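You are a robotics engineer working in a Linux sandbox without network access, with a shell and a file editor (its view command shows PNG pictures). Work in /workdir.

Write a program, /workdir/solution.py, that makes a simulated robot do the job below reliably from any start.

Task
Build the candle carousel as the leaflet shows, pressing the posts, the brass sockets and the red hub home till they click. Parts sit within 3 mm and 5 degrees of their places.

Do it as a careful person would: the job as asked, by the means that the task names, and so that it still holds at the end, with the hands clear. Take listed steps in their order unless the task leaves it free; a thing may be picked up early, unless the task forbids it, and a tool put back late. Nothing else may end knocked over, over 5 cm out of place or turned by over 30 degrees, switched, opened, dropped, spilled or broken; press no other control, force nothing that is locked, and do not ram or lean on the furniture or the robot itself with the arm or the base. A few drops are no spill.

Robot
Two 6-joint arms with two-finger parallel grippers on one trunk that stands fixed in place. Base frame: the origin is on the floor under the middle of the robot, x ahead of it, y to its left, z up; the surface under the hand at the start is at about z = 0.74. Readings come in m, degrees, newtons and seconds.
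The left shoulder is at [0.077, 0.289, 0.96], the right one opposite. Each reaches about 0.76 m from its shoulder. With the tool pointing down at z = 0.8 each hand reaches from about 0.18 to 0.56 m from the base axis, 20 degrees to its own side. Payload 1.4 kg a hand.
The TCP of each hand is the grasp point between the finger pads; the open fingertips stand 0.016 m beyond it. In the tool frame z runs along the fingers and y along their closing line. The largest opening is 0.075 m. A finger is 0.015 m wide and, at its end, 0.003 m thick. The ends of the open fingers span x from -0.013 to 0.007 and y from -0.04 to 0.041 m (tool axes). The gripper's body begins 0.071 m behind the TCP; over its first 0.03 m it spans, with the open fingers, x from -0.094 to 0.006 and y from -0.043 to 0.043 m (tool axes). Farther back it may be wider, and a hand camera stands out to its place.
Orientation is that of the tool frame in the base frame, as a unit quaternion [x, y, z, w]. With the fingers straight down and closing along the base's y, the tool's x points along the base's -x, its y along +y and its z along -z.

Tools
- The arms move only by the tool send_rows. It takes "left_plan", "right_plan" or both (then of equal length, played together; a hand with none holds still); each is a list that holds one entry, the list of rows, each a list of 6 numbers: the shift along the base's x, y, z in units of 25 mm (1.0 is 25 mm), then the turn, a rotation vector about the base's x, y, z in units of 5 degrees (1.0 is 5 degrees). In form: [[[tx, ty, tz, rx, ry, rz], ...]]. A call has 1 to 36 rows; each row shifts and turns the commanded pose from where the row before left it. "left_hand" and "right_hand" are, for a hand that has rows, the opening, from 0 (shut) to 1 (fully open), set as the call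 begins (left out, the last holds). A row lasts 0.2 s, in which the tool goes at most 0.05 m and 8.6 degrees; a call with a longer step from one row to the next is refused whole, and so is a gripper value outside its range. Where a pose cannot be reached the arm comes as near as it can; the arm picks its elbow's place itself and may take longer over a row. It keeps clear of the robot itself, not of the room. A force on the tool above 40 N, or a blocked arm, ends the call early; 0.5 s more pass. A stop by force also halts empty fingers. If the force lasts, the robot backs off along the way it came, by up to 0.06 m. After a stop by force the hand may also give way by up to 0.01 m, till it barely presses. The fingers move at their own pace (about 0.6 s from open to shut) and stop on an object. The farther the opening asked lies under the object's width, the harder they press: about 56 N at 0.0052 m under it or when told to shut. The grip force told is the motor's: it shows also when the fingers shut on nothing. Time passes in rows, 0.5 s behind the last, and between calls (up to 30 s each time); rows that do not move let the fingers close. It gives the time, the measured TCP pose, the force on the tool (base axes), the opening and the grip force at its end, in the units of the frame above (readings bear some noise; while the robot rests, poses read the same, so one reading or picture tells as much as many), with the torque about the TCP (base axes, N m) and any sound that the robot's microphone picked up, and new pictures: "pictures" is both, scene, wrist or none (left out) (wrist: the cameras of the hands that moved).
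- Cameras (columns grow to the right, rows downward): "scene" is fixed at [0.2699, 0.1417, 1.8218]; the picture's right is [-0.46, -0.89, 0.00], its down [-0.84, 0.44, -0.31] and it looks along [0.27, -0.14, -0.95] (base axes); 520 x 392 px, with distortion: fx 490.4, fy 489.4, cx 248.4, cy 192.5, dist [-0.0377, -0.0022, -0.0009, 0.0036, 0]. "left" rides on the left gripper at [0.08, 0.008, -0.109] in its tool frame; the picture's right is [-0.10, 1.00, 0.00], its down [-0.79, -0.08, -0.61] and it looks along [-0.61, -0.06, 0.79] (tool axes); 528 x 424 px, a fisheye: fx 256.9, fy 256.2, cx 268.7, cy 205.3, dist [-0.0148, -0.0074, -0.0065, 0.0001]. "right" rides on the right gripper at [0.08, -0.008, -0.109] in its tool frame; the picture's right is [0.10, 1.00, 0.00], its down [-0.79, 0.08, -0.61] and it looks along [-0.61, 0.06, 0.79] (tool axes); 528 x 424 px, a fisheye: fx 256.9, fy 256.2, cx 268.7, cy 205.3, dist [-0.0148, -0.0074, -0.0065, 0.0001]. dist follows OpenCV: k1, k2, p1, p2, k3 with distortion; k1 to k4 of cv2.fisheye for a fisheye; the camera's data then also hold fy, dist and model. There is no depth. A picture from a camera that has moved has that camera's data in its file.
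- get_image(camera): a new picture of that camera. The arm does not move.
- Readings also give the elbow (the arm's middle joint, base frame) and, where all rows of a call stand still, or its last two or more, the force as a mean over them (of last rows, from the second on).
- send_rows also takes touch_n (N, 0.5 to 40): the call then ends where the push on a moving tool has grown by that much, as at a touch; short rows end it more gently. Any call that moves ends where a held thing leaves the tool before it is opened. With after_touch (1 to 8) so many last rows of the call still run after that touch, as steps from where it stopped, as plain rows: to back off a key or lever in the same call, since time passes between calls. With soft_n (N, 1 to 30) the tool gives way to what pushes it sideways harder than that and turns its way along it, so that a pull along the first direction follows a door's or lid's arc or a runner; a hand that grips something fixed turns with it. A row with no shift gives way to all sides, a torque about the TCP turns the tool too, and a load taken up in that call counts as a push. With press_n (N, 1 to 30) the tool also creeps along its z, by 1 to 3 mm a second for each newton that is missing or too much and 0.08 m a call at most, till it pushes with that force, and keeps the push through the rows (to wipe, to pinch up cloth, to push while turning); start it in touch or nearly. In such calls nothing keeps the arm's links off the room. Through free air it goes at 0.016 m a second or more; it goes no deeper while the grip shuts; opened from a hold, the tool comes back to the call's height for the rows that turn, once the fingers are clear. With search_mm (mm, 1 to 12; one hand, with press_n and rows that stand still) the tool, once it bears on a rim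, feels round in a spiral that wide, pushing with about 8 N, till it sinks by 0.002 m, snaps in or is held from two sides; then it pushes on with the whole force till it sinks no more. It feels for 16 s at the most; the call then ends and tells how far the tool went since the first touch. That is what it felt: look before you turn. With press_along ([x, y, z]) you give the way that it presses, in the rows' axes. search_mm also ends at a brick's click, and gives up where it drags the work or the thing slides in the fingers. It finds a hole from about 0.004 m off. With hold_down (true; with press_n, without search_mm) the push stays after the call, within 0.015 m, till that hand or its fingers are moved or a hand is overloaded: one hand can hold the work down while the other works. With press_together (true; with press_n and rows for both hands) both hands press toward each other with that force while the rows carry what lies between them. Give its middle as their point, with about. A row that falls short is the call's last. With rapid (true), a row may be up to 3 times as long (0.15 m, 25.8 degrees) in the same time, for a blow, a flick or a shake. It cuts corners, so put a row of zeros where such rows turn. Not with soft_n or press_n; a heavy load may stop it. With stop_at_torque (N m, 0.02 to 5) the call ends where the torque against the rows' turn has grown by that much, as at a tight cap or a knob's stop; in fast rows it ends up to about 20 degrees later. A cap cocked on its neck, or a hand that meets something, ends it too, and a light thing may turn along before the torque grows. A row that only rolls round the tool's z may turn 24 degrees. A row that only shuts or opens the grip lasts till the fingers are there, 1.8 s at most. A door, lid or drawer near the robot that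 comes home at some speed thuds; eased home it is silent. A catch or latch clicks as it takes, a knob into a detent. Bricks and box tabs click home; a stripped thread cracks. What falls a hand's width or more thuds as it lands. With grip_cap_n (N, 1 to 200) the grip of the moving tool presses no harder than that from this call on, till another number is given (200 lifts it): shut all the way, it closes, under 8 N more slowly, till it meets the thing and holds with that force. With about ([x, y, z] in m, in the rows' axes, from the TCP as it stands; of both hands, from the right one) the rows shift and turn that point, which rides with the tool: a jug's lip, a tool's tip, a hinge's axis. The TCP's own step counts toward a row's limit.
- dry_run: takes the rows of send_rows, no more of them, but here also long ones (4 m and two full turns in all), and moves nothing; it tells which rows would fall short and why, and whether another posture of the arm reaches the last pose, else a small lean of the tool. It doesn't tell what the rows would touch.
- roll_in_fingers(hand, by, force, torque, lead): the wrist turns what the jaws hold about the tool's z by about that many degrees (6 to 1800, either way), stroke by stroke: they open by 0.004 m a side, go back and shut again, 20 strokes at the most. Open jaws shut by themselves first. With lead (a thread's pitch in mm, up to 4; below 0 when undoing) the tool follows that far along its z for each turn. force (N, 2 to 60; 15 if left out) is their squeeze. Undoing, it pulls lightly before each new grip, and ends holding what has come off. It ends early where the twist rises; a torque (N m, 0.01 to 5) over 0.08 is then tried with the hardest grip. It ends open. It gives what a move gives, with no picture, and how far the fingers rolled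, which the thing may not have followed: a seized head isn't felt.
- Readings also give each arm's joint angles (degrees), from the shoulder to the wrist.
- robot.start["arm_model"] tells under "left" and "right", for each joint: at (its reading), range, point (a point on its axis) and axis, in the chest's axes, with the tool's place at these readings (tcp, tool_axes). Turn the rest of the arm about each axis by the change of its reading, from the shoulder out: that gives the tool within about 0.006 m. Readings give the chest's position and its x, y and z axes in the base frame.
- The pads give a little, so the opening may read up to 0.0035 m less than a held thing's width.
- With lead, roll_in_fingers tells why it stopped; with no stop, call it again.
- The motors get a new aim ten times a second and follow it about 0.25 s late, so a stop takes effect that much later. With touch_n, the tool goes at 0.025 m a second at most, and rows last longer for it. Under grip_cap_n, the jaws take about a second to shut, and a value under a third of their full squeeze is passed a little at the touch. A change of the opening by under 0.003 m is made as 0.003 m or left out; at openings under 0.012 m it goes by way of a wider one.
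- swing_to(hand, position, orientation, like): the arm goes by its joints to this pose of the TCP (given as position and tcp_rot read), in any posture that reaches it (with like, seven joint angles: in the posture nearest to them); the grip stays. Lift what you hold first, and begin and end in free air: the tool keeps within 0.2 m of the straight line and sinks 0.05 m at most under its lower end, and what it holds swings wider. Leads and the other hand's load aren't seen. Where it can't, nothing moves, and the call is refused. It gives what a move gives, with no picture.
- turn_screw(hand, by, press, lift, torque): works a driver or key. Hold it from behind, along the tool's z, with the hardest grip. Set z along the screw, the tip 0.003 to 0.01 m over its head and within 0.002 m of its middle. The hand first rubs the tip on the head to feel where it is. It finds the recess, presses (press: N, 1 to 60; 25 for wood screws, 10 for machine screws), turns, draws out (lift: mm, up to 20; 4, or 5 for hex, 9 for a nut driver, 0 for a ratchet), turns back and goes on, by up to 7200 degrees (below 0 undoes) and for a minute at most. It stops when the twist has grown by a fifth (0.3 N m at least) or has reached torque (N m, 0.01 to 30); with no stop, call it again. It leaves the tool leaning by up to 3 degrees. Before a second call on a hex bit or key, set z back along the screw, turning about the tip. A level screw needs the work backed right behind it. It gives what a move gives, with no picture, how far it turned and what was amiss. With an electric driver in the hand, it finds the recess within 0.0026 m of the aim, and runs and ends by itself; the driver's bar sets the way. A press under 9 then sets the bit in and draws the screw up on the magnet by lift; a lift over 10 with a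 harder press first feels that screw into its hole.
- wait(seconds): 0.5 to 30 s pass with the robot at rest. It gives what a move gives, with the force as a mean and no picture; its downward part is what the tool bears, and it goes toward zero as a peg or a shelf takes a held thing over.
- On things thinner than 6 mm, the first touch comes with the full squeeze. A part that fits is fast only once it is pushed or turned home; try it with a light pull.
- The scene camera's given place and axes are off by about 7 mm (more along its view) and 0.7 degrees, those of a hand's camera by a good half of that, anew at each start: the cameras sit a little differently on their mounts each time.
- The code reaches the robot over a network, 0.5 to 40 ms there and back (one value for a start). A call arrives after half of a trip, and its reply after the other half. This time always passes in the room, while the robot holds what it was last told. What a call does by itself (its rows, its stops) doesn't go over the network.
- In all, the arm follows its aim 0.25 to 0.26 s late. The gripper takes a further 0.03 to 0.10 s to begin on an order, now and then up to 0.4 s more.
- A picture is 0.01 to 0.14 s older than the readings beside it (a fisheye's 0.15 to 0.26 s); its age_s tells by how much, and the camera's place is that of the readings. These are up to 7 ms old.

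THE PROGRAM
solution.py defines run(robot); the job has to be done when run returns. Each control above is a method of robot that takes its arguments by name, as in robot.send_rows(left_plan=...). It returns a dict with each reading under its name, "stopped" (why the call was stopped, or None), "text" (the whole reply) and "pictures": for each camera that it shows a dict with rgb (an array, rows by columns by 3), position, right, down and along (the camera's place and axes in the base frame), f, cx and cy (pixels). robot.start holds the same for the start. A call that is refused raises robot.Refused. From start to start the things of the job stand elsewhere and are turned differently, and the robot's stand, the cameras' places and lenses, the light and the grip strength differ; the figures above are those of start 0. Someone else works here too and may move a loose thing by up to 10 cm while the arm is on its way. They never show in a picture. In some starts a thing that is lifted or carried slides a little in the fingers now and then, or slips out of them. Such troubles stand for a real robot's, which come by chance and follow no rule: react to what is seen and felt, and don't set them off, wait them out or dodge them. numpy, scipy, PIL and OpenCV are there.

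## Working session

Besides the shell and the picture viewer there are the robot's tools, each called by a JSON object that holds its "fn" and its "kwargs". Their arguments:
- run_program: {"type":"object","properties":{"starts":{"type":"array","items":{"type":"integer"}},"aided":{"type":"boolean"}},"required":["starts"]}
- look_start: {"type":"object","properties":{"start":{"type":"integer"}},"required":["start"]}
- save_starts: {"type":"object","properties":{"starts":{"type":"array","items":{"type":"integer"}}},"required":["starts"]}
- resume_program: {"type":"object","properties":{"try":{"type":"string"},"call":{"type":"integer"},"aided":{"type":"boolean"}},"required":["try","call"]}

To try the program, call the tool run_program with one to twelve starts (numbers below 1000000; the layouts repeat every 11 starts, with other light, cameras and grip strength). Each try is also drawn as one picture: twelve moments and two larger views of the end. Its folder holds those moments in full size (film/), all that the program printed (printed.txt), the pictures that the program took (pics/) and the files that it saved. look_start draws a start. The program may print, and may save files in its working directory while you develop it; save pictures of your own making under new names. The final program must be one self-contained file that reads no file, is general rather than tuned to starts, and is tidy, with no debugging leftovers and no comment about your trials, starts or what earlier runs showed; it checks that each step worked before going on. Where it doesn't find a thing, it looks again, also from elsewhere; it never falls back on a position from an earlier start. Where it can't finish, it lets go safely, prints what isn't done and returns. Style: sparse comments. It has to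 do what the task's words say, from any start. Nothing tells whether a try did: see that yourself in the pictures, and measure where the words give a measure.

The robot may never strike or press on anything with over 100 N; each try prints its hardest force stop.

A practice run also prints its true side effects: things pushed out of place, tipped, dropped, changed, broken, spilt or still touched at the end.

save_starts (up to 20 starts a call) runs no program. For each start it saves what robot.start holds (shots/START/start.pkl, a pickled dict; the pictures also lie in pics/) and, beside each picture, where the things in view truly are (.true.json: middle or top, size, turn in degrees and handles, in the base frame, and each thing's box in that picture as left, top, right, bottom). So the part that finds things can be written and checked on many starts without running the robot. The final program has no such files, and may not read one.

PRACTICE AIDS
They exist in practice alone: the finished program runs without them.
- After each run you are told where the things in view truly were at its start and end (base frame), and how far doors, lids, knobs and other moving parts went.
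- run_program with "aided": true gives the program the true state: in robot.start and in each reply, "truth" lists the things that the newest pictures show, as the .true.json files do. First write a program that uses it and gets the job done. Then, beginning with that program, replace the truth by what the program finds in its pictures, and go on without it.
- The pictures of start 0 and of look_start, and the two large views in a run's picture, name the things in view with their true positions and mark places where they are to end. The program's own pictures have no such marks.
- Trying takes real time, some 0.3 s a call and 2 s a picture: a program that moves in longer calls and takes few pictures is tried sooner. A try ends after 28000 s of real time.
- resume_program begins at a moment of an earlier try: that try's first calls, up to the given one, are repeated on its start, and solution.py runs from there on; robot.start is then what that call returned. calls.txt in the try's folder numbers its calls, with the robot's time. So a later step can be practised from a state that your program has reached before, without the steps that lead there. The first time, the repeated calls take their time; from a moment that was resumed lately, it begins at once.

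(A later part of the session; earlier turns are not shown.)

```bash
cd /workdir; cat src/50_arm.py
```

```text
# ---------------------------------------------------------------- moving

class Trouble(Exception):
    """A step went otherwise than planned."""


class Blocked(Trouble):
    """The arm met more resistance than the robot allows."""


class NoWay(Trouble):
    """No free path was found; nothing has moved."""


class NoRoom(Trouble):
    """No grip suits both the place where a part is and its goal."""


class Lost(Trouble):
    """A part was sought everywhere in vain."""


EASY = np.array([0, 30, 80, 40, 90, 0]) * DEG
SHOULDER = np.eye(6)[1]
FULL_WIDTH = 0.075
PAD = np.array([0, 0, 7 * MM])
ROOMY = 0.033


def tool_turn(yaw, pitch):
    """Fingers down, then leant forward by `pitch` toward the heading `yaw`; both may be arrays."""
    T = np.tile(np.eye(4), np.shape(yaw) + (1, 1))
    T[..., :3, :3] = Rotation.from_euler('ZY', np.stack([yaw, -np.asarray(pitch)], -1)).as_matrix()
    return T @ DOWN


def backed(tools, distance):
    """Tool poses drawn back upward, within the plane between the fingers."""
    across = tools[..., :3, 1]
    return shifted(tools, unit(UP - across * across[..., 2:]) * distance)


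class Arm(Hand):
    """Moves a hand in spite of its joints' friction and softness."""
    STIFFNESS = np.array([80, 80, 80, 10, 10, 10])
    # The lead that a sliding joint's command needs: when bare, for each N m of load, and against gravity.
    FRICTION = np.array([[0.36, 0.45, 0.67, 1.24, 1.12, 0.9], [0, 0.13, 0.08, 0.2, 0.2, 0.15],
                         [0, -0.03, -0.03, -0.2, -0.25, -0.07]]) * DEG
    DRIFT = np.diag(spread(0.15, 0.15, 0.03, 0.03) ** 2)

    def __init__(self, world, side, robot):
        super().__init__(world, side, robot.start)
        self.robot, self.other = robot, None
        self.breakaway = np.array([[0, 0.2, 0.1, 0, 0, 0]] * 2) * DEG
        self.command, self.doubt = self.q.copy(), 50 * self.DRIFT
        self.clicked = self.gripping = False

    def friction(self, q):
        return self.FRICTION[0] + self.FRICTION[1] * np.abs(self.model.weight(q))

    def idle(self, q):
        """The command under which the joints rest at q without strain."""
        return q + self.FRICTION[2] * self.model.weight(q)

    def send(self, commands, **options):
        """Plays joint commands as rows, one row to each if it is near enough."""
        path = [self.command]
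        for command in np.clip(commands, self.chain.low + 0.5 * DEG, self.chain.high - 0.5 * DEG):
            A, B = self.model.forward(np.array([path[-1], command]))[0]
            count = int(max(norm(B[:3, 3] - A[:3, 3]) / 0.04, norm(turn_between(A, B)) / (7 * DEG))) + 1
            path += list(np.linspace(path[-1], command, count + 1)[1:])
        T = self.model.forward(np.array(path))[0]
        shifts = np.diff(T[:, :3, 3], axis=0)
        rows = np.c_[shifts / 0.025, turn_between(T[:-1], T[1:]) / (5 * DEG)].tolist()
        for first in range(0, len(rows), 36):
            try:
                reply = self.robot.send_rows(**{self.side + '_plan': [rows[first:first + 36]]}, **options)
            except self.robot.Refused as refusal:
                self.command = path[first]
                raise Trouble(f'a move was refused: {refusal}') from refusal
            self.read(reply)
            self.other.read(reply)
            self.doubt = self.doubt + self.DRIFT
            self.clicked |= any(sound in str(reply.get('heard')) for sound in ('snap', 'click'))
            if reply['stopped']:
                self.command, self.doubt = self.q.copy(), 400 * self.DRIFT
                blocked = 'blocked' in reply['stopped'] or 'force' in reply['stopped']
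                raise (Blocked if blocked else Trouble)(reply['stopped'])
            short = re.search(r'\(row (\d+): ([^;]*); short by ([\d.]+) m', reply['text'])
            if short:
                i = first + int(short[1]) - 1
                share = max(1 - float(short[3]) / (norm(shifts[i]) + 1e-6), 0)
                self.command, self.doubt = path[i] + share * (path[i + 1] - path[i]), 400 * self.DRIFT
                raise Blocked(f'the {self.side} arm fell short: {short[2]}')
        self.command = path[-1]

    def reckon(self, way):
        """Joints that slid to rest this way tell where the robot's slowly drifting command really stands."""
        per_twist = np.linalg.inv(self.model.jacobian(self.q))
        H = per_twist[way != 0]
        over = (self.idle(self.q) + way * self.friction(self.q) - self.command)[way != 0]
        gain = self.doubt @ H.T @ np.linalg.inv(H @ self.doubt @ H.T + (0.22 * DEG) ** 2 * np.eye(len(H)))
        self.command = self.command + per_twist @ gain @ np.clip(over, -1.2 * DEG, 1.2 * DEG)
        self.doubt = self.doubt - gain @ H @ self.doubt

    def follow(self, path, free=True, force=np.zeros(3)):
        """Runs through true postures, a row to each, leading every joint by its friction."""
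        path = np.vstack([self.true_joints(), path])
        steps = np.diff(path, axis=0)
        way = np.sign(steps) * (np.abs(steps).sum(0) > 0.15 * DEG)
        readings = path[1:] - self.error(path[1:]) - self.world.x[self.scatter]
        commands = self.idle(readings) + way * (self.friction(readings) + self.LASH) + self.give(self.rates(PAD), force)
        self.send(np.vstack([commands, commands[-1]]))
        if free:
            self.reckon(way[-1] * (np.abs(steps[-4:].sum(0)) > 0.8 * DEG))

    def swing(self, q, pace=1.0):
        """A straight move in joint space."""
        start = self.true_joints()
        T = self.chain.forward(np.linspace(start, q, 9))[0]
        length = (norm(np.diff(T[:, :3, 3], axis=0), axis=1) + 0.25 * norm(turn_between(T[:-1], T[1:]), axis=1)).sum()
        seconds = max(length / 0.2, np.abs(q - start).max() / (25 * DEG))
        self.follow(start + (q - start) * eased(seconds / pace)[:, None])

    def line(self, goal, speed=0.06, **options):
        """A straight move of the tool, slowed where it asks much of the joints."""
        T, q = self.pose(), self.true_joints()
        shift, turn = goal[:3, 3] - T[:3, 3], turn_between(T, goal)
        length = max(norm(shift) + 0.15 * norm(turn), 0.25 * np.abs(self.chain.solve(goal, q)[0] - q).max())
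        self.glide(np.array([shifted(pose(turn=turn * t) @ shifted(T, -T[:3, 3]), T[:3, 3] + shift * t)
                             for t in eased(length / speed)]), **options)

    def glide(self, poses, **options):
        path, reached = self.chain.solve(poses, self.true_joints())
        reached = np.cumprod(reached & (path[:, 2] > 12 * DEG)) > 0
        if reached.mean() < 0.5:
            raise Trouble(f'the {self.side} arm cannot reach that far')
        self.follow(path[reached], **options)

    def nudge(self, change):
        """Moves the joints by fractions of a degree, with a short pulse past their friction."""
        way, before = np.sign(change), self.q
        size = np.abs(change + (way * self.LASH - self.play)) * (way != 0)
        size = np.minimum(size, 0.6 * DEG)
        which = ((way > 0).astype(int), np.arange(6))
        push = self.friction(before) + self.breakaway[which] + np.sqrt(5 * DEG * size)
        self.send(self.idle(before) + way * np.array([push, size, size]))
        moved = self.q - before
        lack = np.sqrt(5 * DEG * size) - np.sqrt(5 * DEG * np.maximum(moved * way, 0))
        self.breakaway[which] = np.clip(self.breakaway[which] + 0.3 * lack * (way != 0), -0.9 * DEG, 1.4 * DEG)
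        self.reckon(np.sign(moved) * (way == 0) * (np.abs(moved) > 0.6 * DEG))

    def miss(self, goal, point):
        """The shift of a point of the tool, and the turn, that remain to the goal."""
        T = self.pose()
        return np.r_[apply(goal, point) - apply(T, point), turn_between(T, goal)]

    def rates(self, point):
        return self.chain.jacobian(self.true_joints(), apply(self.pose(), point))

    def fall(self, point):
        """The shift and turn, for each metre of descent, when the shoulder alone lowers a point of the tool."""
        way = self.rates(point)[:, 1]
        return way / -way[2]

    def settle(self, goal, point, weights, within, falling=False):
        """Nudges a point of the tool onto its goal or, if `falling`, onto the line along which it will fall there."""
        for _ in range(7):
            miss, J = self.miss(goal, point), self.rates(point)
            used = np.arange(6) > (2 if falling else 0)
            if falling:
                miss, J = miss + self.fall(point) * miss[2], J + np.outer(self.fall(point), J[2])
            miss, J = miss * weights, J * weights[:, None]
            for _ in range(5):
                A = J * used
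                change = np.linalg.solve(A.T @ A + 0.03 ** 2 * np.eye(6), A.T @ miss)
                effect = np.where(used, np.abs(change) * norm(J, axis=0), 1)
                if effect.min() > 0.3 * MM:
                    break
                used[effect.argmin()] = False
            if norm(J @ (change * used)) < within:
                return
            self.nudge(0.8 * change * used)

    def give(self, rates, force):
        """How far the joint commands must lead for a point that moves at these rates to bear with a force."""
        return force @ rates[..., :3, :] * (1 / self.STIFFNESS + self.SAG)

    def dip(self, point, depth):
        """Lowers a point by the shoulder alone; the other joints stick, so that it keeps to its line."""
        angles = depth / -self.rates(point)[2, 1] * np.r_[0, eased(depth / 0.012), 1]
        self.send(self.idle(self.q) + np.outer(self.friction(self.q)[1] + 0.3 * DEG + angles, SHOULDER))

    def wiggle(self, point, down=4.0, sideways=1.5):
        """Bears down lightly while pushing round in a circle, to work a peg off a rim and into its hole."""
        friction, rates = self.friction(self.q), self.rates(point)
        lead = self.give(rates, -down * UP) + friction * SHOULDER
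        rows = [0.5 * lead * SHOULDER, lead * [1, 1, 0.5, 0.3, 0.3, 0.3], lead]
        for angle in np.arange(1, 13) * 55 * DEG:
            push = self.give(rates, sideways * np.array([np.cos(angle), np.sin(angle), 0]))
            rows.append(lead + push + np.clip(3 * push, -friction, friction) * [0, 0, 0, 1, 1, 0])
        self.send(self.idle(self.q) + np.array(rows + [lead, 0.5 * lead, 0.3 * friction * SHOULDER]))

    def push(self, point, force):
        """One stroke: bears with this force at a point of the tool and eases off again."""
        rest, rates = self.idle(self.q), self.rates(point)
        give = self.give(rates, force)
        rows = int(np.clip(norm(rates[:3] @ give) / 0.014, 3, 21))
        share = np.r_[np.linspace(0, 1, rows + 1)[1:], 1, 1, np.linspace(1, 0, rows // 2 + 2)[1:]]
        try:
            self.send(rest + give * share[:, None])
        except Blocked:
            self.send(np.linspace(self.command, rest, 5)[1:])
        note('push', int(-force[2]), force[:2], self.pose()[:3, 3] * 1000, self.clicked)

    def set_width(self, width):
        self.send(self.idle(self.q)[None])
        self.gripping = width == 0
        self.send(self.command[None], **{self.side + '_hand': float(np.clip(width / FULL_WIDTH, 0, 1))})

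    def reach(self, q):
        """How far the joints are from the ends of their useful ranges."""
        low = np.maximum(self.chain.low, np.array([-90, -90, 18, -90, 15, -180]) * DEG)
        high = np.minimum(self.chain.high, np.array([90, 180, 168, 90, 165, 180]) * DEG)
        return np.minimum(q - low, high - q).min(-1)

    def leeway(self, commands):
        """How far the commanded camera stays from the zone around the trunk that the robot refuses to enter."""
        eye = (self.model.forward(commands)[0] @ self.camera.nominal)[..., :3, 3]
        over = eye[..., [0, 2]] - [0.165, 0.84]
        return norm(np.maximum(over, 0), axis=-1) + np.minimum(over.max(-1), 0) - 0.025

    def posture(self, targets):
        """Postures for tool poses, and the reach that each has to spare."""
        bearing = np.arctan2(*(targets[..., :2, 3] - self.chain.points[0, :2]).T[::-1])
        q, reached = self.chain.solve(targets, EASY - np.eye(6)[0] * np.asarray(bearing)[..., None])
        return q, np.where(reached, self.reach(q), -1)

    def clearance(self, q, width=None, cap=0.03, floor=TABLE):
        """The least gap, up to `cap`, between the arm with its load and all else, for a stack of postures."""
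        T = self.chain.forward(q)[0]
        width = self.width if width is None else width
        carried = [(self, np.eye(4))] + [(f, pose((0, s * width / 2, 0))) for f, s in zip(self.fingers, (-1, 1))]
        carried += [(b, b.local()) for b in self.world.bodies if b.parent is self and b.kind in KINDS and b.known]
        things = [(s, b.pose()) for b in self.world.bodies if b.present() and not b.rides_on(self)
                  for s in b.solids if s.hides]
        middles, sizes = np.array([apply(B, s.middle) for s, B in things]), np.array([s.size for s, _ in things])
        other_balls, other_radii = self.other.links(self.other.true_joints())
        other_radii = other_radii + (0.01 if self.other.known else -1)
        balls, radii = self.links(q)
        gap = (norm(balls[:, :, None] - other_balls, axis=-1) - radii[:, None] - other_radii).min((1, 2))
        gap = np.minimum(np.minimum(gap, cap), (balls[..., 2] - radii).min(1) - floor)
        near = norm(balls[:, :, None] - middles, axis=-1).min((0, 1)) < sizes + 0.05 + cap
        for solid, B in [t for t, n in zip(things, near) if n]:
            gap = np.minimum(gap, (solid.distance(apply(inverse(B), balls)) - radii).min(1))
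        for body, local in carried:
            for solid in body.solids:
                if not solid.hides:
                    continue
                S = T @ local
                middle, points = apply(S, solid.middle[None]), apply(S, solid.balls[:, :3])
                fingertip = body.kind == 'finger' and solid is body.solids[0]
                grace = 4 * MM if fingertip else 0 if body.kind in KINDS else -5 * MM
                gap = np.minimum(gap, points[..., 2].min(1) - floor + grace)
                gap = np.minimum(gap, (solid.distance(apply(inverse(S), other_balls)) - other_radii).min(1))
                near = norm(middle - middles, axis=-1) - sizes - solid.size < gap[:, None]
                for j in np.flatnonzero(near.any(0)):
                    k, (other, B) = np.flatnonzero(near[:, j]), things[j]
                    k = k[other.distance(apply(inverse(B), middle[k, 0])) - solid.size < gap[k]]
                    if len(k):
                        there = other.distance(apply(inverse(B), points[k])) - solid.balls[:, 3]
                        back = solid.distance(apply(inverse(S[k]) @ B, other.balls[:, :3])) - other.balls[:, 3]
                        gap[k] = np.minimum(gap[k], np.minimum(there.min(1), back.min(1)))
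        return gap

    def room(self, *args, **options):
        """The clearance once the other arm is out of the way."""
        with left_out(self.other):
            return self.clearance(*args, **options)

    def crowded(self, q):
        """Whether the other arm is in the way of any of these postures."""
        rest = [b for b in self.world.bodies if not b.rides_on(self) and not b.rides_on(self.other)]
        with left_out(*rest):
            return self.clearance(q, floor=0).min() < 0.029

    def way_out(self, q, gauge):
        """The posture that ends the best straight line from a tight posture into the open."""
        T, start = self.chain.forward(q)[0], gauge(q[None], cap=0.04)[0]
        back = -unit((T[:3, 2] + 0.3 * unit(T[:3, 3] - self.chain.points[0])) * [1, 1, 0])
        ways = unit(np.array([up * UP + away * back + aside * np.cross(UP, back) for up in (0, 0.4, 1)
                              for away in (-0.4, 0, 0.4, 1) for aside in (-0.5, 0, 0.5) if up or away or aside]))
        paths, costs, options = np.tile(q, (len(ways), 1)), np.zeros(len(ways)), [(10 * max(ROOMY - start, 0), q)]
        for distance in np.r_[0.004, np.arange(0.01, 0.16, 0.01)] if start < ROOMY else ():
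            paths, reached = self.chain.solve(shifted(np.tile(T, (len(ways), 1, 1)), ways * distance), paths, 6)
            gaps = gauge(paths, cap=0.04)
            costs = costs + 0.002 + 0.25 * np.maximum(ROOMY - gaps, 0) + 20 * np.maximum(start - 0.5 * MM - gaps, 0)
            costs += 0.02 * ramp(paths[:, 2], 42 * DEG, 20 * DEG)
            k = np.flatnonzero(reached & (self.reach(paths) > min(self.reach(q), 2 * DEG) - DEG))
            options += zip(costs[k] + 10 * np.maximum(ROOMY - gaps[k], 0), paths[k])
            k = k[costs[k] < min(cost for cost, _ in options)]
            ways, paths, costs = ways[k], paths[k], costs[k]
            if not len(k):
                break
        return min(options, key=lambda option: option[0])[1]

    def withdraw(self):
        """Leaves a tight spot; straight up at first if the hand or its load touches something."""
        q = self.true_joints()
        if self.clearance(q[None])[0] < MM:
            poses = np.array([shifted(self.pose(), UP * rise) for rise in np.arange(0.01, 0.07, 0.01)])
            self.line(poses[self.clearance(self.chain.solve(poses, q)[0], cap=0.003).argmax()], 0.03, free=False)
        goal = self.chain.forward(self.way_out(self.true_joints(), self.clearance))[0]
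        if norm(self.miss(goal, PAD)[:3]) > 2 * MM:
            note('withdraw', self.miss(goal, PAD)[:3] * 1000)
            self.line(goal)

    def waypoints(self, ends, count):
        """Roomy postures above and behind the two ends of a way."""
        starts = ends[np.arange(count) % 2]
        T = self.chain.forward(starts)[0]
        back = unit((T[:, :3, 3] - self.chain.points[0]) * [1, 1, 0] + 0.6 * T[:, :3, 2] * [1, 1, 0])
        size = RANDOM.uniform(0.1, 1, (count, 1)) ** 0.5
        shift = RANDOM.uniform(0, 0.26, (count, 1)) * UP - RANDOM.uniform(0, 0.24, (count, 1)) * back
        q = self.chain.solve(shifted(T, size * (shift + RANDOM.normal(0, 0.025, (count, 3)))), starts, 8)[0]
        q += (ends.mean(0) - q) * np.clip(RANDOM.normal(0, 0.5, (count, 1)), 0, 1) * [1, 0, 0, 0, 1, 1] * size
        q = np.clip(q, self.chain.low + 4 * DEG, np.minimum(self.chain.high - 4 * DEG, 148 * DEG))
        q[:, 2] = np.maximum(q[:, 2], 42 * DEG)
        return q[(self.clearance(q) > 0.027) & (self.chain.forward(q)[0][:, 0, 3] > 0.2)]

    def travel(self, goal):
        """Goes to a posture by the shortest roomy way."""
        self.withdraw()
        nodes = np.array([self.true_joints(), goal])
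        tight, ends, lacks = self.clearance(nodes), self.chain.forward(nodes)[0][:, :3, 3], {}

        def lack(i, j):
            if (i, j) not in lacks:
                q = np.linspace(nodes[i], nodes[j], int(np.abs(nodes[j] - nodes[i]).max() / (1.5 * DEG)) + 4)
                away = norm(self.chain.forward(q)[0][:, None, :3, 3] - ends, axis=-1)
                wanted = np.minimum((tight + 0.15 * away).min(1) - 3 * MM, 0.026)
                lacks[i, j] = ((wanted - self.clearance(q)) / np.maximum(wanted, 2 * MM)).max()
            return lacks[i, j]

        for count, allowed in ((0, 0), (24, 0), (24, 0.15), (30, 0.3), (40, 0.5), (60, 0.7)):
            if count:
                nodes = np.vstack([nodes, self.waypoints(nodes[:2], count)])
            cost = 0.25 + norm((nodes[:, None] - nodes) * [1, 1, 0.8, 0.5, 0.4, 0.2], axis=-1)
            for i, j in [edge for edge, value in lacks.items() if value > allowed]:
                cost[i, j] = cost[j, i] = 0
            for _ in range(60):
                previous, route = dijkstra(cost, indices=0, return_predecessors=True)[1], [1]
                while previous[route[0]] >= 0:
                    route.insert(0, previous[route[0]])
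                if route[0] != 0:
                    break
                blocked = next(((i, j) for i, j in zip(route, route[1:]) if lack(*sorted((i, j))) > allowed), None)
                if blocked is None:
                    note('route', len(route), allowed, len(lacks))
                    for i in route[1:]:
                        self.swing(nodes[i], 1 - allowed)
                    return
                cost[blocked] = cost[blocked[::-1]] = 0
                for i in set(blocked) - {0, 1}:
                    cost[i] += 0.12 * (cost[i] > 0)
        raise NoWay(f'the {self.side} arm finds no free way')


def eased(seconds):
    t = np.linspace(0, 1, max(int(np.ceil(seconds / 0.2 * 1.25)), 2) + 1)[1:]
    return 0.5 * t + 0.5 * t * t * (3 - 2 * t)
```

```bash
cd /workdir; cat src/40_see.py; cat dev/wrap.py
```

```text
# ---------------------------------------------------------------- seeing

def lookup(image, uv):
    flat = np.ascontiguousarray(uv.reshape(-1, uv.shape[-2], 2), np.float32)
    found = cv2.remap(image, flat, None, cv2.INTER_LINEAR, borderMode=cv2.BORDER_REPLICATE)
    return found.reshape(uv.shape[:-1] + image.shape[2:])


class Shot:
    """A picture, its colour maps, and the matching of known shapes against it."""

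    def __init__(self, camera, picture):
        self.camera, self.world, self.lens = camera, camera.world, picture
        self.height, self.width = picture['rgb'].shape[:2]
        rgb = cv2.GaussianBlur(picture['rgb'].astype(np.float32), (0, 0), 0.6)
        if not hasattr(camera, 'balance'):
            camera.balance = self.white_balance(rgb)
        rgb *= camera.balance
        logs = np.log(rgb + 15)
        grey = rgb.mean(2)
        bleached = 1 + 1.5 * ramp(grey, 170, 235)
        a, b = (logs[..., 0] - logs[..., 1]) * bleached, (logs[..., 1] - logs[..., 2]) * bleached
        closed = cv2.morphologyEx(rgb[..., 0], cv2.MORPH_CLOSE, np.ones((25, 25), np.uint8))
        self.maps = {
            'wood': (ramp(a + b, 0.06, 0.25) * ramp(b - 0.45 * a, -0.06, 0.03) * ramp(a, -0.08, -0.01)
                     * ramp(grey, 15, 40)),
            'brass': ramp(a + b, 0.35, 0.8) * ramp(b - 0.6 * a, -0.05, 0.1),
            'red': ramp(a - 1.6 * np.maximum(b, 0), 0.04, 0.22),
            'green': ramp(-a, 0.1, 0.25) * ramp(b, -0.05, 0.05),
            'white': ramp(rgb.min(2), 90, 150) * ramp(np.abs(a + b) / bleached, 0.35, 0.2),
            'hole': ramp(1 - rgb[..., 0] / (closed + 1), 0.12, 0.5),
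        }
        glare = 0.7 * ramp(picture['rgb'].min(2).astype(np.float32), 215, 240)
        for name in ('wood', 'brass'):
            self.maps[name] = np.maximum(self.maps[name], glare)
        self.maps['rim'] = self.maps['wood']
        self.dark = ramp(rgb.max(2), 45, 20)
        self.tones = np.dstack([grey, 1.2 * (rgb[..., 0] - rgb[..., 1]), 1.2 * (rgb[..., 1] - rgb[..., 2])])

    def white_balance(self, rgb):
        """Gains that give the bare table top, the commonest colour there, its usual bluish grey and enough light."""
        x, y = np.meshgrid(np.linspace(0.25, 0.6, 25), np.linspace(-0.5, 0.35, 50))
        points = np.c_[x.ravel(), y.ravel(), np.full(x.size, TABLE)]
        uv, seen = self.project(points)
        colours = lookup(rgb, uv)[seen & ~trace(self.world, self.camera, self.camera.pose()[:3, 3], points, True)[0]]
        logs = np.log(colours[(np.ptp(colours, axis=1) < 0.4 * colours.max(1)) & (abs(colours.mean(1) - 105) < 80)])
        if len(logs) < 40:
            return np.ones(3, np.float32)
        tints = np.c_[logs[:, 1] / 0.3, (logs - logs[:, 1:2]) / 0.05]
        alike = norm(tints[:, None] - tints, axis=2) < 1
        table = np.exp(np.median(logs[alike[alike.sum(1).argmax()]], axis=0))
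        gains = np.clip((np.array([0.93, 1, 1.08]) * table[1] / table) ** 0.8, 0.85, 1.18)
        return (gains * np.clip(72 / table[1], 1, 2.2)).astype(np.float32)

    def still(self):
        """Fixes the camera where it is, so that the picture can still be used when the arm has moved on."""
        self.camera = Body(self.world, 'still', nominal=self.camera.pose())
        return self

    def project(self, points, T=None):
        """Pixels of base-frame points, and which of them fall within the picture."""
        return project(self.lens, apply(inverse(self.camera.pose() if T is None else T), points))

    def outline(self, bodies, spacing=3.0):
        """Samples along the visible outlines: where each lies and how it moves with the state."""
        T = self.camera.pose()
        eye, rows = T[:3, 3], []
        for index, body in enumerate(bodies):
            B = body.pose()
            local_eye = apply(inverse(B), eye)
            for solid in body.solids:
                k = solid.outline(local_eye)
                if solid.colour is None or not k.any():
                    continue
                a, b, out = apply(B, solid.a[k]), apply(B, solid.b[k]), (solid.n0[k] + solid.n1[k]) @ B[:3, :3].T
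                lengths = norm(unit(a - eye) - unit(b - eye), axis=1) * self.lens['f']
                step = np.clip(lengths.sum() / 120, spacing * (0.6 if solid.colour == 'hole' else 1), 3 * spacing)
                lengths /= np.where(norm((a + b) / 2 - self.world.focus, axis=1) < 0.016, 0.4 * spacing, step)
                ends = np.cumsum(lengths)
                at = np.arange(0.5, ends[-1])
                e = np.searchsorted(ends, at)
                points = b[e] + (a[e] - b[e]) * ((ends[e] - at) / lengths[e])[:, None]
                across = unit(np.cross(b[e] - a[e], points - eye))
                across *= np.sign((across * out[e]).sum(1))[:, None]
                rows.append((points, across, unit(b[e] - a[e]), np.full(len(e), index), np.full(len(e), solid.colour)))
        if not rows:
            return None
        points, across, along, owner, colour = (np.concatenate(r) for r in zip(*rows))
        uv, seen = self.project(points, T)
        hidden, behind = trace(self.world, self.camera, eye, points + across * 0.7 * MM)
        k = seen & ~hidden
        if k.sum() < 6:
            return None
        points, across, along, owner, colour, uv = points[k], across[k], along[k], owner[k], colour[k], uv[k]
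        rate = np.stack([self.project(points + d, T)[0] - uv for d in np.eye(3) * 1e-5], -1) / 1e-5
        tangent = unit((rate @ along[..., None])[..., 0])
        normal = tangent[:, ::-1] * [1, -1]
        normal *= np.sign((normal * (rate @ across[..., None])[..., 0]).sum(1))[:, None]
        per_twist = np.concatenate([rate, np.cross(points[:, None], rate)], -1)
        camera = self.camera.jacobian()
        J = np.zeros((len(uv), 2, len(self.world.x)))
        for index, body in enumerate(bodies):
            J[owner == index] = per_twist[owner == index] @ (body.jacobian() - camera)
        return dict(points=points, uv=uv, normal=normal, J=J, owner=owner, colour=colour, plain=behind[k] == colour)

    def colour_at(self, colour, uv):
        """For each sample (the last axis but one of uv), how well its own colour shows there."""
        found = np.zeros(uv.shape[:-1], np.float32)
        for name in np.unique(colour):
            found[..., colour == name] = lookup(self.maps[name], uv[..., colour == name, :])
        return found

    def search(self, o, L):
        """Tries many states that the filter deems possible; gives the one whose outlines fit the colours best."""
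        k = np.flatnonzero(~o['plain'])
        k = k[::len(k) // 250 + 1]
        if len(k) < 6:
            return np.zeros(L.shape[1])
        moves = (o['J'][k] @ L).reshape(2 * len(k), -1)
        squares, V = np.linalg.eigh(moves.T @ moves / len(k))
        n = min(int((squares > 0.6).sum()), 9)
        if n == 0:
            return np.zeros(L.shape[1])
        V, reach = V[:, -n:].T, np.sqrt(squares[-1])
        moves = V @ moves.T
        uv, normal, colour = o['uv'][k], o['normal'][k], o['colour'][k]
        mean, shape = np.zeros(n), np.eye(n) * 1.4
        for count, gap in ((1500, 0.5), (500, 0.3), (400, 0.15), (300, 0.1), (300, 0.0)):
            y = mean + RANDOM.standard_normal((count, n)) @ shape.T * RANDOM.uniform(0.3, 1.2, (count, 1))
            at = uv + (y @ moves).reshape(count, -1, 2)
            gap = np.clip(gap * reach, 1.2, 6)
            inside = self.colour_at(colour, at - normal * min(gap, 2.5))
            outside = self.colour_at(colour, at + normal * gap)
            score = (inside * (1.2 - outside)).mean(1) * 40 - 0.5 * (y ** 2).sum(1)
            best = y[np.argsort(-score)[:20]]
            mean = best[:5].mean(0)
            shape = np.linalg.cholesky((best - mean).T @ (best - mean) / 12 + 0.1 * shape @ shape.T)
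        return best[0] @ V

    def edges(self, o):
        """Candidate edges along each sample's normal: their offsets in pixels and their merits."""
        s = np.arange(-8, 8.1, 0.5)
        line = o['uv'] + o['normal'] * s[:, None, None]
        tangent = o['normal'][:, ::-1] * [0.7, -0.7]
        tones = (lookup(self.tones, line + tangent) + lookup(self.tones, line - tangent)) / 2
        own = self.colour_at(o['colour'], line)
        step = norm(tones[2:] - tones[:-2], axis=2)
        low, middle, high = step[3:-5], step[4:-4], step[5:-3]
        offsets = s[5:-5, None] + 0.25 * (high - low) / np.maximum(2 * middle - low - high, 1e-6)
        inside, outside = np.maximum(own[1:-9], own[2:-8]), np.minimum(own[9:-1], own[10:])
        inside = np.maximum(inside, 0.5 * lookup(self.dark, line[1:-9]))
        strength = ramp(middle / (tones[5:-5, :, 0] + 40), 0.015, 0.12)
        merit = strength * (0.1 + 0.9 * inside) * np.where(o['plain'], 0.4, 1 - 0.75 * outside)
        darker = tones[3:-7, :, 0] < tones[7:-3, :, 0]
        merit *= (middle >= low) & (middle > high) & (darker | (o['colour'] != 'hole'))
        return np.where(merit > 0, offsets, 0), merit

    def match(self, bodies):
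        """Fits the bodies' outlines and updates the filter. Gives (share found, samples) for each body."""
        world = self.world
        prior = world.x.copy()
        values, vectors = np.linalg.eigh(world.P)
        L = vectors[:, values > 1e-14] * np.sqrt(values[values > 1e-14])
        o = self.outline(bodies)
        if o is None:
            return [(0.0, 0)] * len(bodies)
        y = self.search(o, L)
        for widths in ((2.0, 1.5, 1.2), (1.2, 0.9, 0.8, 0.8)):
            world.x = prior + L @ y
            o = self.outline(bodies)
            if o is None:
                world.x = prior
                return [(0.0, 0)] * len(bodies)
            offsets, merit = self.edges(o)
            H = (o['normal'][:, None] @ o['J'])[:, 0] @ L
            # Blur and shading swell and shift each outline by a fraction of a pixel.
            swell = 0.4 * (o['colour'][:, None] == np.unique(o['colour']))
            owners = o['owner'][:, None] == np.arange(len(bodies))
            H = np.hstack([H, swell, 0.2 * owners * o['normal'][:, :1], 0.2 * owners * o['normal'][:, 1:]])
            z = start = np.r_[y, np.zeros(H.shape[1] - len(y))]
            for width in widths:
                near = merit * np.exp(-0.5 * ((offsets - H @ (z - start)) / width) ** 2)
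                weight = near.sum(0) / (near.sum(0) + 0.08)
                seen = (near * offsets).sum(0) / (near.sum(0) + 1e-12)
                A = np.eye(len(z)) + H.T @ (H * weight[:, None])
                z = np.linalg.solve(A, H.T @ (weight * (seen + H @ start)))
            y = z[:L.shape[1]]
        world.x = prior + L @ y
        world.P = L @ np.linalg.inv(A)[:len(y), :len(y)] @ L.T
        self.surprise = norm(y)
        inner = o['uv'] - o['normal'] * np.array([1.5, 3])[:, None, None]
        good = weight * (0.3 + 0.7 * ramp(self.colour_at(o['colour'], inner).max(0), 0.1, 0.5))
        shaded = lookup(self.dark, inner).min(0) * (o['colour'] != 'hole')
        counts = (np.where(o['plain'], 0.3, 1) * (1 - 0.9 * shaded))[:, None] * owners
        self.last = o, weight, seen, H @ (z - start)
        return list(zip(good @ counts / (counts.sum(0) + 1e-9), counts.sum(0)))

    def candidates(self, body, resting, region, yaws):
        """Likely poses of a body that rests on a level face, by the footprints of its colours."""
        cell, half = 3 * MM, 60
        x, y = np.meshgrid(np.arange(region[0] - 0.16, region[1] + 0.16, cell),
                           np.arange(region[2] - 0.16, region[3] + 0.16, cell))
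        layers = {}
        for part in body.group():
            T = resting @ inverse(body.pose()) @ part.pose()
            for solid in part.solids:
                if solid.colour not in (None, 'hole'):
                    corners = apply(T, np.vstack([solid.a, solid.b]))
                    hull = cv2.convexHull((corners[:, :2] / cell * 16).astype(np.int32))
                    colour = solid.colour.replace('rim', 'wood' if T[2, 2] < 0.9 else 'white')
                    footprint, heights = layers.setdefault(colour, (np.zeros((2 * half + 1,) * 2, np.uint8), []))
                    cv2.fillConvexPoly(footprint, hull + 16 * half, 1, shift=4)
                    heights.append((corners[:, 2].mean(), cv2.contourArea(hull) + 1))
        scores, total = np.zeros((len(yaws),) + x.shape, np.float32), 0
        with left_out(body):
            floor = ground(self.world, np.c_[x.ravel(), y.ravel(), np.zeros(x.size)])
            for colour, (footprint, heights) in layers.items():
                heights, areas = np.transpose(heights)
                shown = self.evidence(colour, (floor + UP * (heights @ areas / areas.sum())).reshape(x.shape + (3,)))
                away = cv2.distanceTransform(1 - footprint, cv2.DIST_L2, 3)
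                ring = (away > 2) & (away < 7)
                kernel = (footprint / footprint.sum() - ring / ring.sum()).astype(np.float32)
                share = footprint.sum() ** 0.3
                total += share
                for i, yaw in enumerate(yaws):
                    turned = cv2.warpAffine(kernel, cv2.getRotationMatrix2D((half, half), -yaw, 1), kernel.shape)
                    scores[i] += share * cv2.filter2D(shown, -1, turned, borderType=cv2.BORDER_CONSTANT)
        best = scores.max(0) * ((x > region[0]) & (x < region[1]) & (y > region[2]) & (y < region[3]))
        found = []
        for _ in range(3):
            i, j = np.unravel_index(best.argmax(), best.shape)
            here = scores[:, max(i - 1, 0):i + 2, max(j - 1, 0):j + 2].max((1, 2)) / total * (best[i, j] > 0)
            while here.max() > max(0.7 * best[i, j] / total, 0.1):
                yaw = yaws[here.argmax()] * DEG
                found.append((here.max(), pose(floor[i * x.shape[1] + j], UP * yaw) @ resting))
                here[np.abs(wrap(np.array(yaws) * DEG - yaw)) < 40 * DEG] = 0
            best[np.hypot(x - x[i, j], y - y[i, j]) < 0.025] = 0
        return found

    def evidence(self, colour, grid):
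        """How much the picture speaks for an unknown thing of this colour at each point of a grid."""
        uv, seen = self.project(grid)
        hidden, behind = (a.reshape(seen.shape) for a in
                          trace(self.world, self.camera, self.camera.pose()[:3, 3], grid.reshape(-1, 3)))
        tones = np.clip(lookup(self.tones, uv) + [0, 60, 60], 0, 255).astype(np.uint8)
        usual = cv2.medianBlur(tones, 21).astype(np.float32)
        odd = ramp(norm(tones - usual, axis=2) / (usual[..., 0] + 40), 0.04, 0.22)
        shown = lookup(self.maps[colour], uv)
        alike = (behind == colour) | (behind == 'wood') & (colour == 'brass')
        return (np.where(alike, odd * (0.5 + 0.5 * shown) - 0.25, shown - 0.4) * (seen & ~hidden)).astype(np.float32)

    def best_turn(self, body, period):
        """The turn about a body's axis that best explains its holes and riders, and its score."""
        spots = np.array([(0, 0, 0), (2, 0, 0), (-2, 0, 0), (0, 2, 0), (0, -2, 0)]) * MM
        to_body, marks, colours = inverse(body.pose()), [], []
        riders = [b for b in body.group() if b.parent is body and b.known]
        holes = [(body, s) for s in body.solids if s.colour == 'hole']
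        for part, solid in holes + [(b, b.solids[1]) for b in riders if b.kind in ('tree', 'vane')]:
            middle = apply(to_body @ part.pose(), solid.middle)
            if part is not body or all(norm(b.local()[:2, 3] - middle[:2]) > 5 * MM for b in riders):
                marks += list(middle + spots)
                colours += [solid.colour] * len(spots)
        turns = np.arange(-period // 2, period // 2)
        points = np.concatenate([apply(body.pose() @ place(yaw=t), np.array(marks)) for t in turns])
        uv, seen = self.project(points)
        seen &= ~trace(self.world, self.camera, self.camera.pose()[:3, 3], points, robot_only=True)[0]
        shown = self.colour_at(np.array(colours), uv.reshape(len(turns), -1, 2))
        scores = np.where(seen.reshape(shown.shape), shown, 0.15).mean(1)
        best = (scores - 0.0004 * np.abs(turns)).argmax()
        return turns[best], scores[best]


def project(lens, points):
    x, y, z = np.moveaxis(points, -1, 0)
    k = lens['dist']
    if lens['model'] == 'fisheye':
        radius = np.hypot(x, y) + 1e-12
        angle = np.arctan2(radius, z)
        t = np.minimum(angle, 1.3) ** 2
        scale = angle * (1 + t * (k[0] + t * (k[1] + t * (k[2] + t * k[3])))) / radius
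        u, v, seen = x * scale, y * scale, angle < 1.02
    else:
        x, y = x / np.maximum(z, 0.01), y / np.maximum(z, 0.01)
        t = np.minimum(x * x + y * y, 1)
        scale = 1 + t * (k[0] + t * (k[1] + t * k[4]))
        u = x * scale + 2 * k[2] * x * y + k[3] * (t + 2 * x * x)
        v = y * scale + 2 * k[3] * x * y + k[2] * (t + 2 * y * y)
        seen = z > 0
    u, v = u * lens['f'] + lens['cx'], v * lens['fy'] + lens['cy']
    height, width = lens['rgb'].shape[:2]
    return np.stack([u, v], -1), seen & (u > 4) & (v > 4) & (u < width - 5) & (v < height - 5)


def ground(world, points):
    """The points under these on the table top, or on the flat things that stand on it."""
    points = points * [1, 1, 0] + UP * TABLE
    for body in world.bodies:
        if body.kind in ('tray', 'rack', 'base', 'turntable') and body.present() and body.pose()[2, 2] > 0.99:
            T, solid = body.pose(), body.solids[body.kind == 'turntable']
            top = apply(T, UP * solid.high[2])[2]
            over = solid.distance(apply(inverse(T), points) * [1, 1, 0] + UP * solid.middle[2]) < 0
            points[over, 2] = np.maximum(points[over, 2], top)
    return points


def trace(world, camera, eye, points, robot_only=False):
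    """Which points are hidden from the eye, and the colour that lies behind each."""
    distances = norm(points - eye, axis=1)
    rays = (points - eye) / distances[:, None]
    first, behind = np.full(len(points), np.inf), np.full(len(points), '', 'U8')
    for body in world.bodies:
        robot = body.kind in ('hand', 'finger')
        if not body.solids or not body.present() or (camera.kind == 'still' if robot else robot_only):
            continue
        T = body.pose()
        local_eye, local_rays = (eye - T[:3, 3]) @ T[:3, :3], rays @ T[:3, :3]
        for solid in body.solids[:2] if body is camera.parent else body.solids:
            to_middle = solid.middle - local_eye
            passing = to_middle @ to_middle - np.maximum(local_rays @ to_middle, 0) ** 2
            k = np.flatnonzero(passing < (solid.size + 3 * MM) ** 2)
            if solid.hides and len(k):
                depth = solid.hit(local_eye, local_rays[k], 1.5 * MM if robot else 0)
                nearer = depth < first[k]
                first[k[nearer]], behind[k[nearer]] = depth[nearer], solid.colour or ''
        if body.kind == 'hand' and body is not camera.parent:
            middles, radii = body.links(body.true_joints())
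            along = rays @ (middles - eye).T
            inside = (along > 0) & (norm(middles - eye, axis=1) ** 2 - along ** 2 < radii ** 2)
            first = np.minimum(first, np.where(inside, along, np.inf).min(1))
    return first < distances - 2.5 * MM, behind




# ---- development wrapper
import sys as _sys, pickle as _pk, time as _tm, os as _os, traceback as _tb, base64 as _b64
_KEYS = ('stopped', 'text', 'taken', 'truth', 'pictures', 'clock', 'wall')
class _Rec:
    def __init__(s, robot, start):
        s.r = robot; s.start = start; s.Refused = robot.Refused; s.log = [('start', {}, start)]; s.n = 0
    def __getattr__(s, name):
        def f(**k):
            r = getattr(s.r, name)(**k); s.n += 1; r['wall'] = _tm.time()
            s.log.append((name, k, {a: ({c: {x: y for x, y in p.items() if x != 'rgb'} for c, p in b.items()} if a == 'pictures' else b) for a, b in r.items() if a != 'text' or r.get('stopped') or 'reach' in b}))
            if r.get('stopped') or any(k not in _KEYS and not k.startswith(('left', 'right', 'chest')) for k in r): note('REPLY', r.get('stopped'), {k: v for k, v in r.items() if k not in _KEYS and not k.startswith(('left', 'right', 'chest'))})
            return r
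        return f
_T0 = _tm.time(); _LOG = []; _SNAP = []; _STATE = []; _CK = {}
def _f(v):
    if isinstance(v, (float, np.floating)): return '%.3g' % v
    if isinstance(v, (list, tuple)): return '[' + ' '.join(_f(a) for a in v) + ']'
    if isinstance(v, np.ndarray): return '[' + ' '.join('%.1f' % a if abs(v).max() > 1.5 else '%.2f' % a for a in v.ravel()) + ']'
    return str(v)
def note(*w):
    if w[0] == 'fit':
        _, shot, bodies, res = w
        if sum(c for s, c in res) < 1: return
        cam = shot.camera.parent.side if shot.camera.parent else 'scene'
        w = ['  fit', cam, ' '.join('%s:%.2f/%d' % (b.kind[:4], s, c) for b, (s, c) in zip(bodies, res) if c > 0), 's%.1f' % getattr(shot, 'surprise', 0)]
        if hasattr(shot, 'last'):
            o, wt, seen, fit = shot.last; _SNAP.append((REC.n, cam, w[2], (o['uv'] + o['normal'] * fit[:, None]).astype('f2'), wt.astype('f2'), o['plain']))
    _LOG.append('%d %s' % (REC.n, ' '.join(_f(a) for a in w))); open('live.txt', 'a').write(_LOG[-1] + '\n')
def _state(W):
    return [(None if b.parent is None else W.bodies.index(b.parent), b.nominal, b.known) for b in W.bodies]
_match = Shot.match; _QUIET = []; _DISC = []
def _m(s, bodies):
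    if _QUIET: return _match(s, bodies)
    W = s.world; first = not _STATE or _STATE[-1][0] != REC.n
    _STATE.append((REC.n, W.bodies.index(s.camera), [W.bodies.index(b) for b in bodies], W.x.copy(), W.P.astype('f4') if first else None,
                   _state(W), [(b.q, b.play, b.width) for b in W.bodies if b.kind == 'hand'], s.camera.balance, W.focus))
    out = _match(s, bodies); _STATE[-1] += (W.x.copy(),)
    return out
Shot.match = _m
_shot = Bench.shot
def _sh(job, name):
    shot = _shot(job, name); shot.call, shot.name, shot.gains = REC.n, name, shot.camera.balance; return shot
Bench.shot = _sh
_discover = Job.discover
def _dc(job, part, shots, seats, poses, least):
    W = job.world; ix = W.bodies.index
    rec = dict(n=REC.n, part=ix(part), shots=[(s.call, s.name, s.gains, s.camera.nominal if s.camera.kind == 'still' else None) for s in shots], x=W.x.copy(), P=W.P.copy(),
               bodies=_state(W), hands=[(b.q, b.play, b.width) for b in W.bodies if b.kind == 'hand'], seats=[(ix(h), s) for h, s in seats], poses=poses, least=least)
    _QUIET.append(1)
    try: return _discover(job, part, shots, seats, poses, least)
    finally: _QUIET.pop(); rec['result'] = (part.known, ix(part.parent), part.local()); _DISC.append(rec)
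Job.discover = _dc
_ARM = ('q', 'play', 'width', 'breakaway', 'command', 'doubt', 'gripping')
_fit_part = Job.fit_part
def _ids(W, bs): return [W.bodies.index(b) for b in bs]
def _fp(job, index):
    W = job.world; global STEP; STEP = index
    if any(c['done'] == index for c in _CK.values()): return _fit_part(job, index)
    _CK[REC.n] = dict(n=REC.n, missing=_ids(W, job.missing), fitted=_ids(W, job.fitted), pressed=_ids(W, job.pressed), stock={k: _ids(W, v) for k, v in job.stock.items()},
                      drawn_to=job.drawn_to, x=W.x.copy(), P=W.P.copy(), bodies=_state(W), done=index,
                      arms={s: {k: np.copy(getattr(m, k)) if k not in ('width', 'gripping') else getattr(m, k) for k in _ARM} for s, m in job.arms.items()},
                      balance={c: getattr(b, 'balance', None) for c, b in job.cameras.items()}, rnd=RANDOM.bit_generator.state)
    note('STEP', index, job.steps()[index][0].kind, 'cpu %.0f wall %.0f' % (_tm.process_time(), _tm.time() - _T0))
    return _fit_part(job, index)
Job.fit_part = _fp
_init = Job.__init__
def _i(job, robot):
    _init(job, robot)
    if RESUME:
        c, W = RESUME[1], job.world; W.x, W.P = c['x'], c['P']; RANDOM.bit_generator.state = c['rnd']; job.missing = [W.bodies[i] for i in c['missing']]; job.drawn_to = c['drawn_to']
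        if 'fitted' in c:
            job.fitted, job.pressed = ({W.bodies[i] for i in c[k]} for k in ('fitted', 'pressed')); job.stock = {k: [W.bodies[i] for i in v] for k, v in c['stock'].items()}
        else:
            job.fitted = {s[0] for s in job.steps()[:c['done']]}; job.pressed = set(job.fitted)
        for b, (p, nom, kn) in zip(W.bodies, c['bodies']): b.parent, b.nominal, b.known = None if p is None else W.bodies[p], nom, kn
        for s, m in job.arms.items():
            m.__dict__.update(c['arms'][s])
            for f, sg in zip(m.fingers, (-1, 1)): f.nominal = pose((0, sg * m.width / 2, 0))
        for n, b in c['balance'].items():
            if b is not None: job.cameras[n].balance = b
Job.__init__ = _i
RESUME = _pk.loads(_b64.b64decode(RESUME)) if 'RESUME' in globals() else None
_run = run
def run(robot):
    global REC
    REC = _Rec(robot, RESUME[0] if RESUME else robot.start); np.set_printoptions(precision=2, suppress=True, linewidth=190)
    if RESUME: REC.n = RESUME[1]['n']; REC.log += [('', {}, {})] * REC.n
    try: _run(REC)
    except Exception: print(' < '.join(f.name for f in _tb.extract_tb(_sys.exc_info()[2])[::-1][:5]), _tb.format_exc().strip().split('\n')[-1]); open('tb.txt', 'w').write(_tb.format_exc())
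    finally:
        for n, v in dict(log=REC.log, snap=_SNAP, state=_STATE, ck=_CK, disc=_DISC).items(): _pk.dump(v, open(n + '.pkl', 'wb'))
        open('notes.txt', 'w').write('\n'.join(_LOG) + '\n'); print('cpu %.0f calls %d' % (_tm.process_time(), REC.n))
# ---- practice only: lets go of a part on purpose, to try the recovery
DROPS = globals().get('DROPS', {}); STEP = None; _RNG = None; _LEFT = {}
_send = Arm.send
def _sd(arm, commands, **opt):
    global _RNG
    if _RNG is None: _RNG = np.random.default_rng([int(REC.start['pictures']['scene']['rgb'].sum()), globals().get('SEED', 0)])
    part = next((b for b in arm.world.bodies if b.parent is arm and b.kind in KINDS), None)
    frames = [f.name for f in _tb.extract_stack()]
    if part and STEP in DROPS and arm.gripping and len(commands) > 5 and 'drag' not in frames and 'draw_vane' not in frames and 'follow' in frames:
        key = STEP
        if key not in _LEFT: _LEFT[key] = _RNG.uniform(*DROPS[key])
        if 0 <= _LEFT[key] < 1:
            cut = int(2 + _LEFT[key] * (len(commands) - 4)); _LEFT[key] = -1
            _send(arm, commands[:cut]); hand = arm.side + '_hand'
            _send(arm, np.vstack([commands[cut:cut + 2], commands[cut + 1]]), **{hand: min((arm.width + 0.014) / FULL_WIDTH, 1)})
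            _send(arm, arm.command[None] + 0, **{hand: min((arm.width + 0.004) / FULL_WIDTH, 1)})
            _send(arm, arm.q[None], **{hand: 0.0}); arm.doubt = 400 * arm.DRIFT
            note('INJECT', part.kind, part.pose()[:3, 3] * 1000, arm.width)
            raise Trouble('injected drop')
        _LEFT[key] -= 1
    return _send(arm, commands, **opt)
Arm.send = _sd
if DROPS:
    _persist = Job.persist
    def _ps(job, action, *args):
        try: return _persist(job, action, *args)
        except Trouble as t:
            if action != job.fit_part: raise
            note('FAILED', args, t); print('FAILED', args, t); job.fitted.add(job.steps()[args[0]][0])
            for arm in job.arms.values():
                if job.load(arm): job.lose(job.load(arm)); arm.set_width(arm.width + 0.016)
    Job.persist = _ps
```

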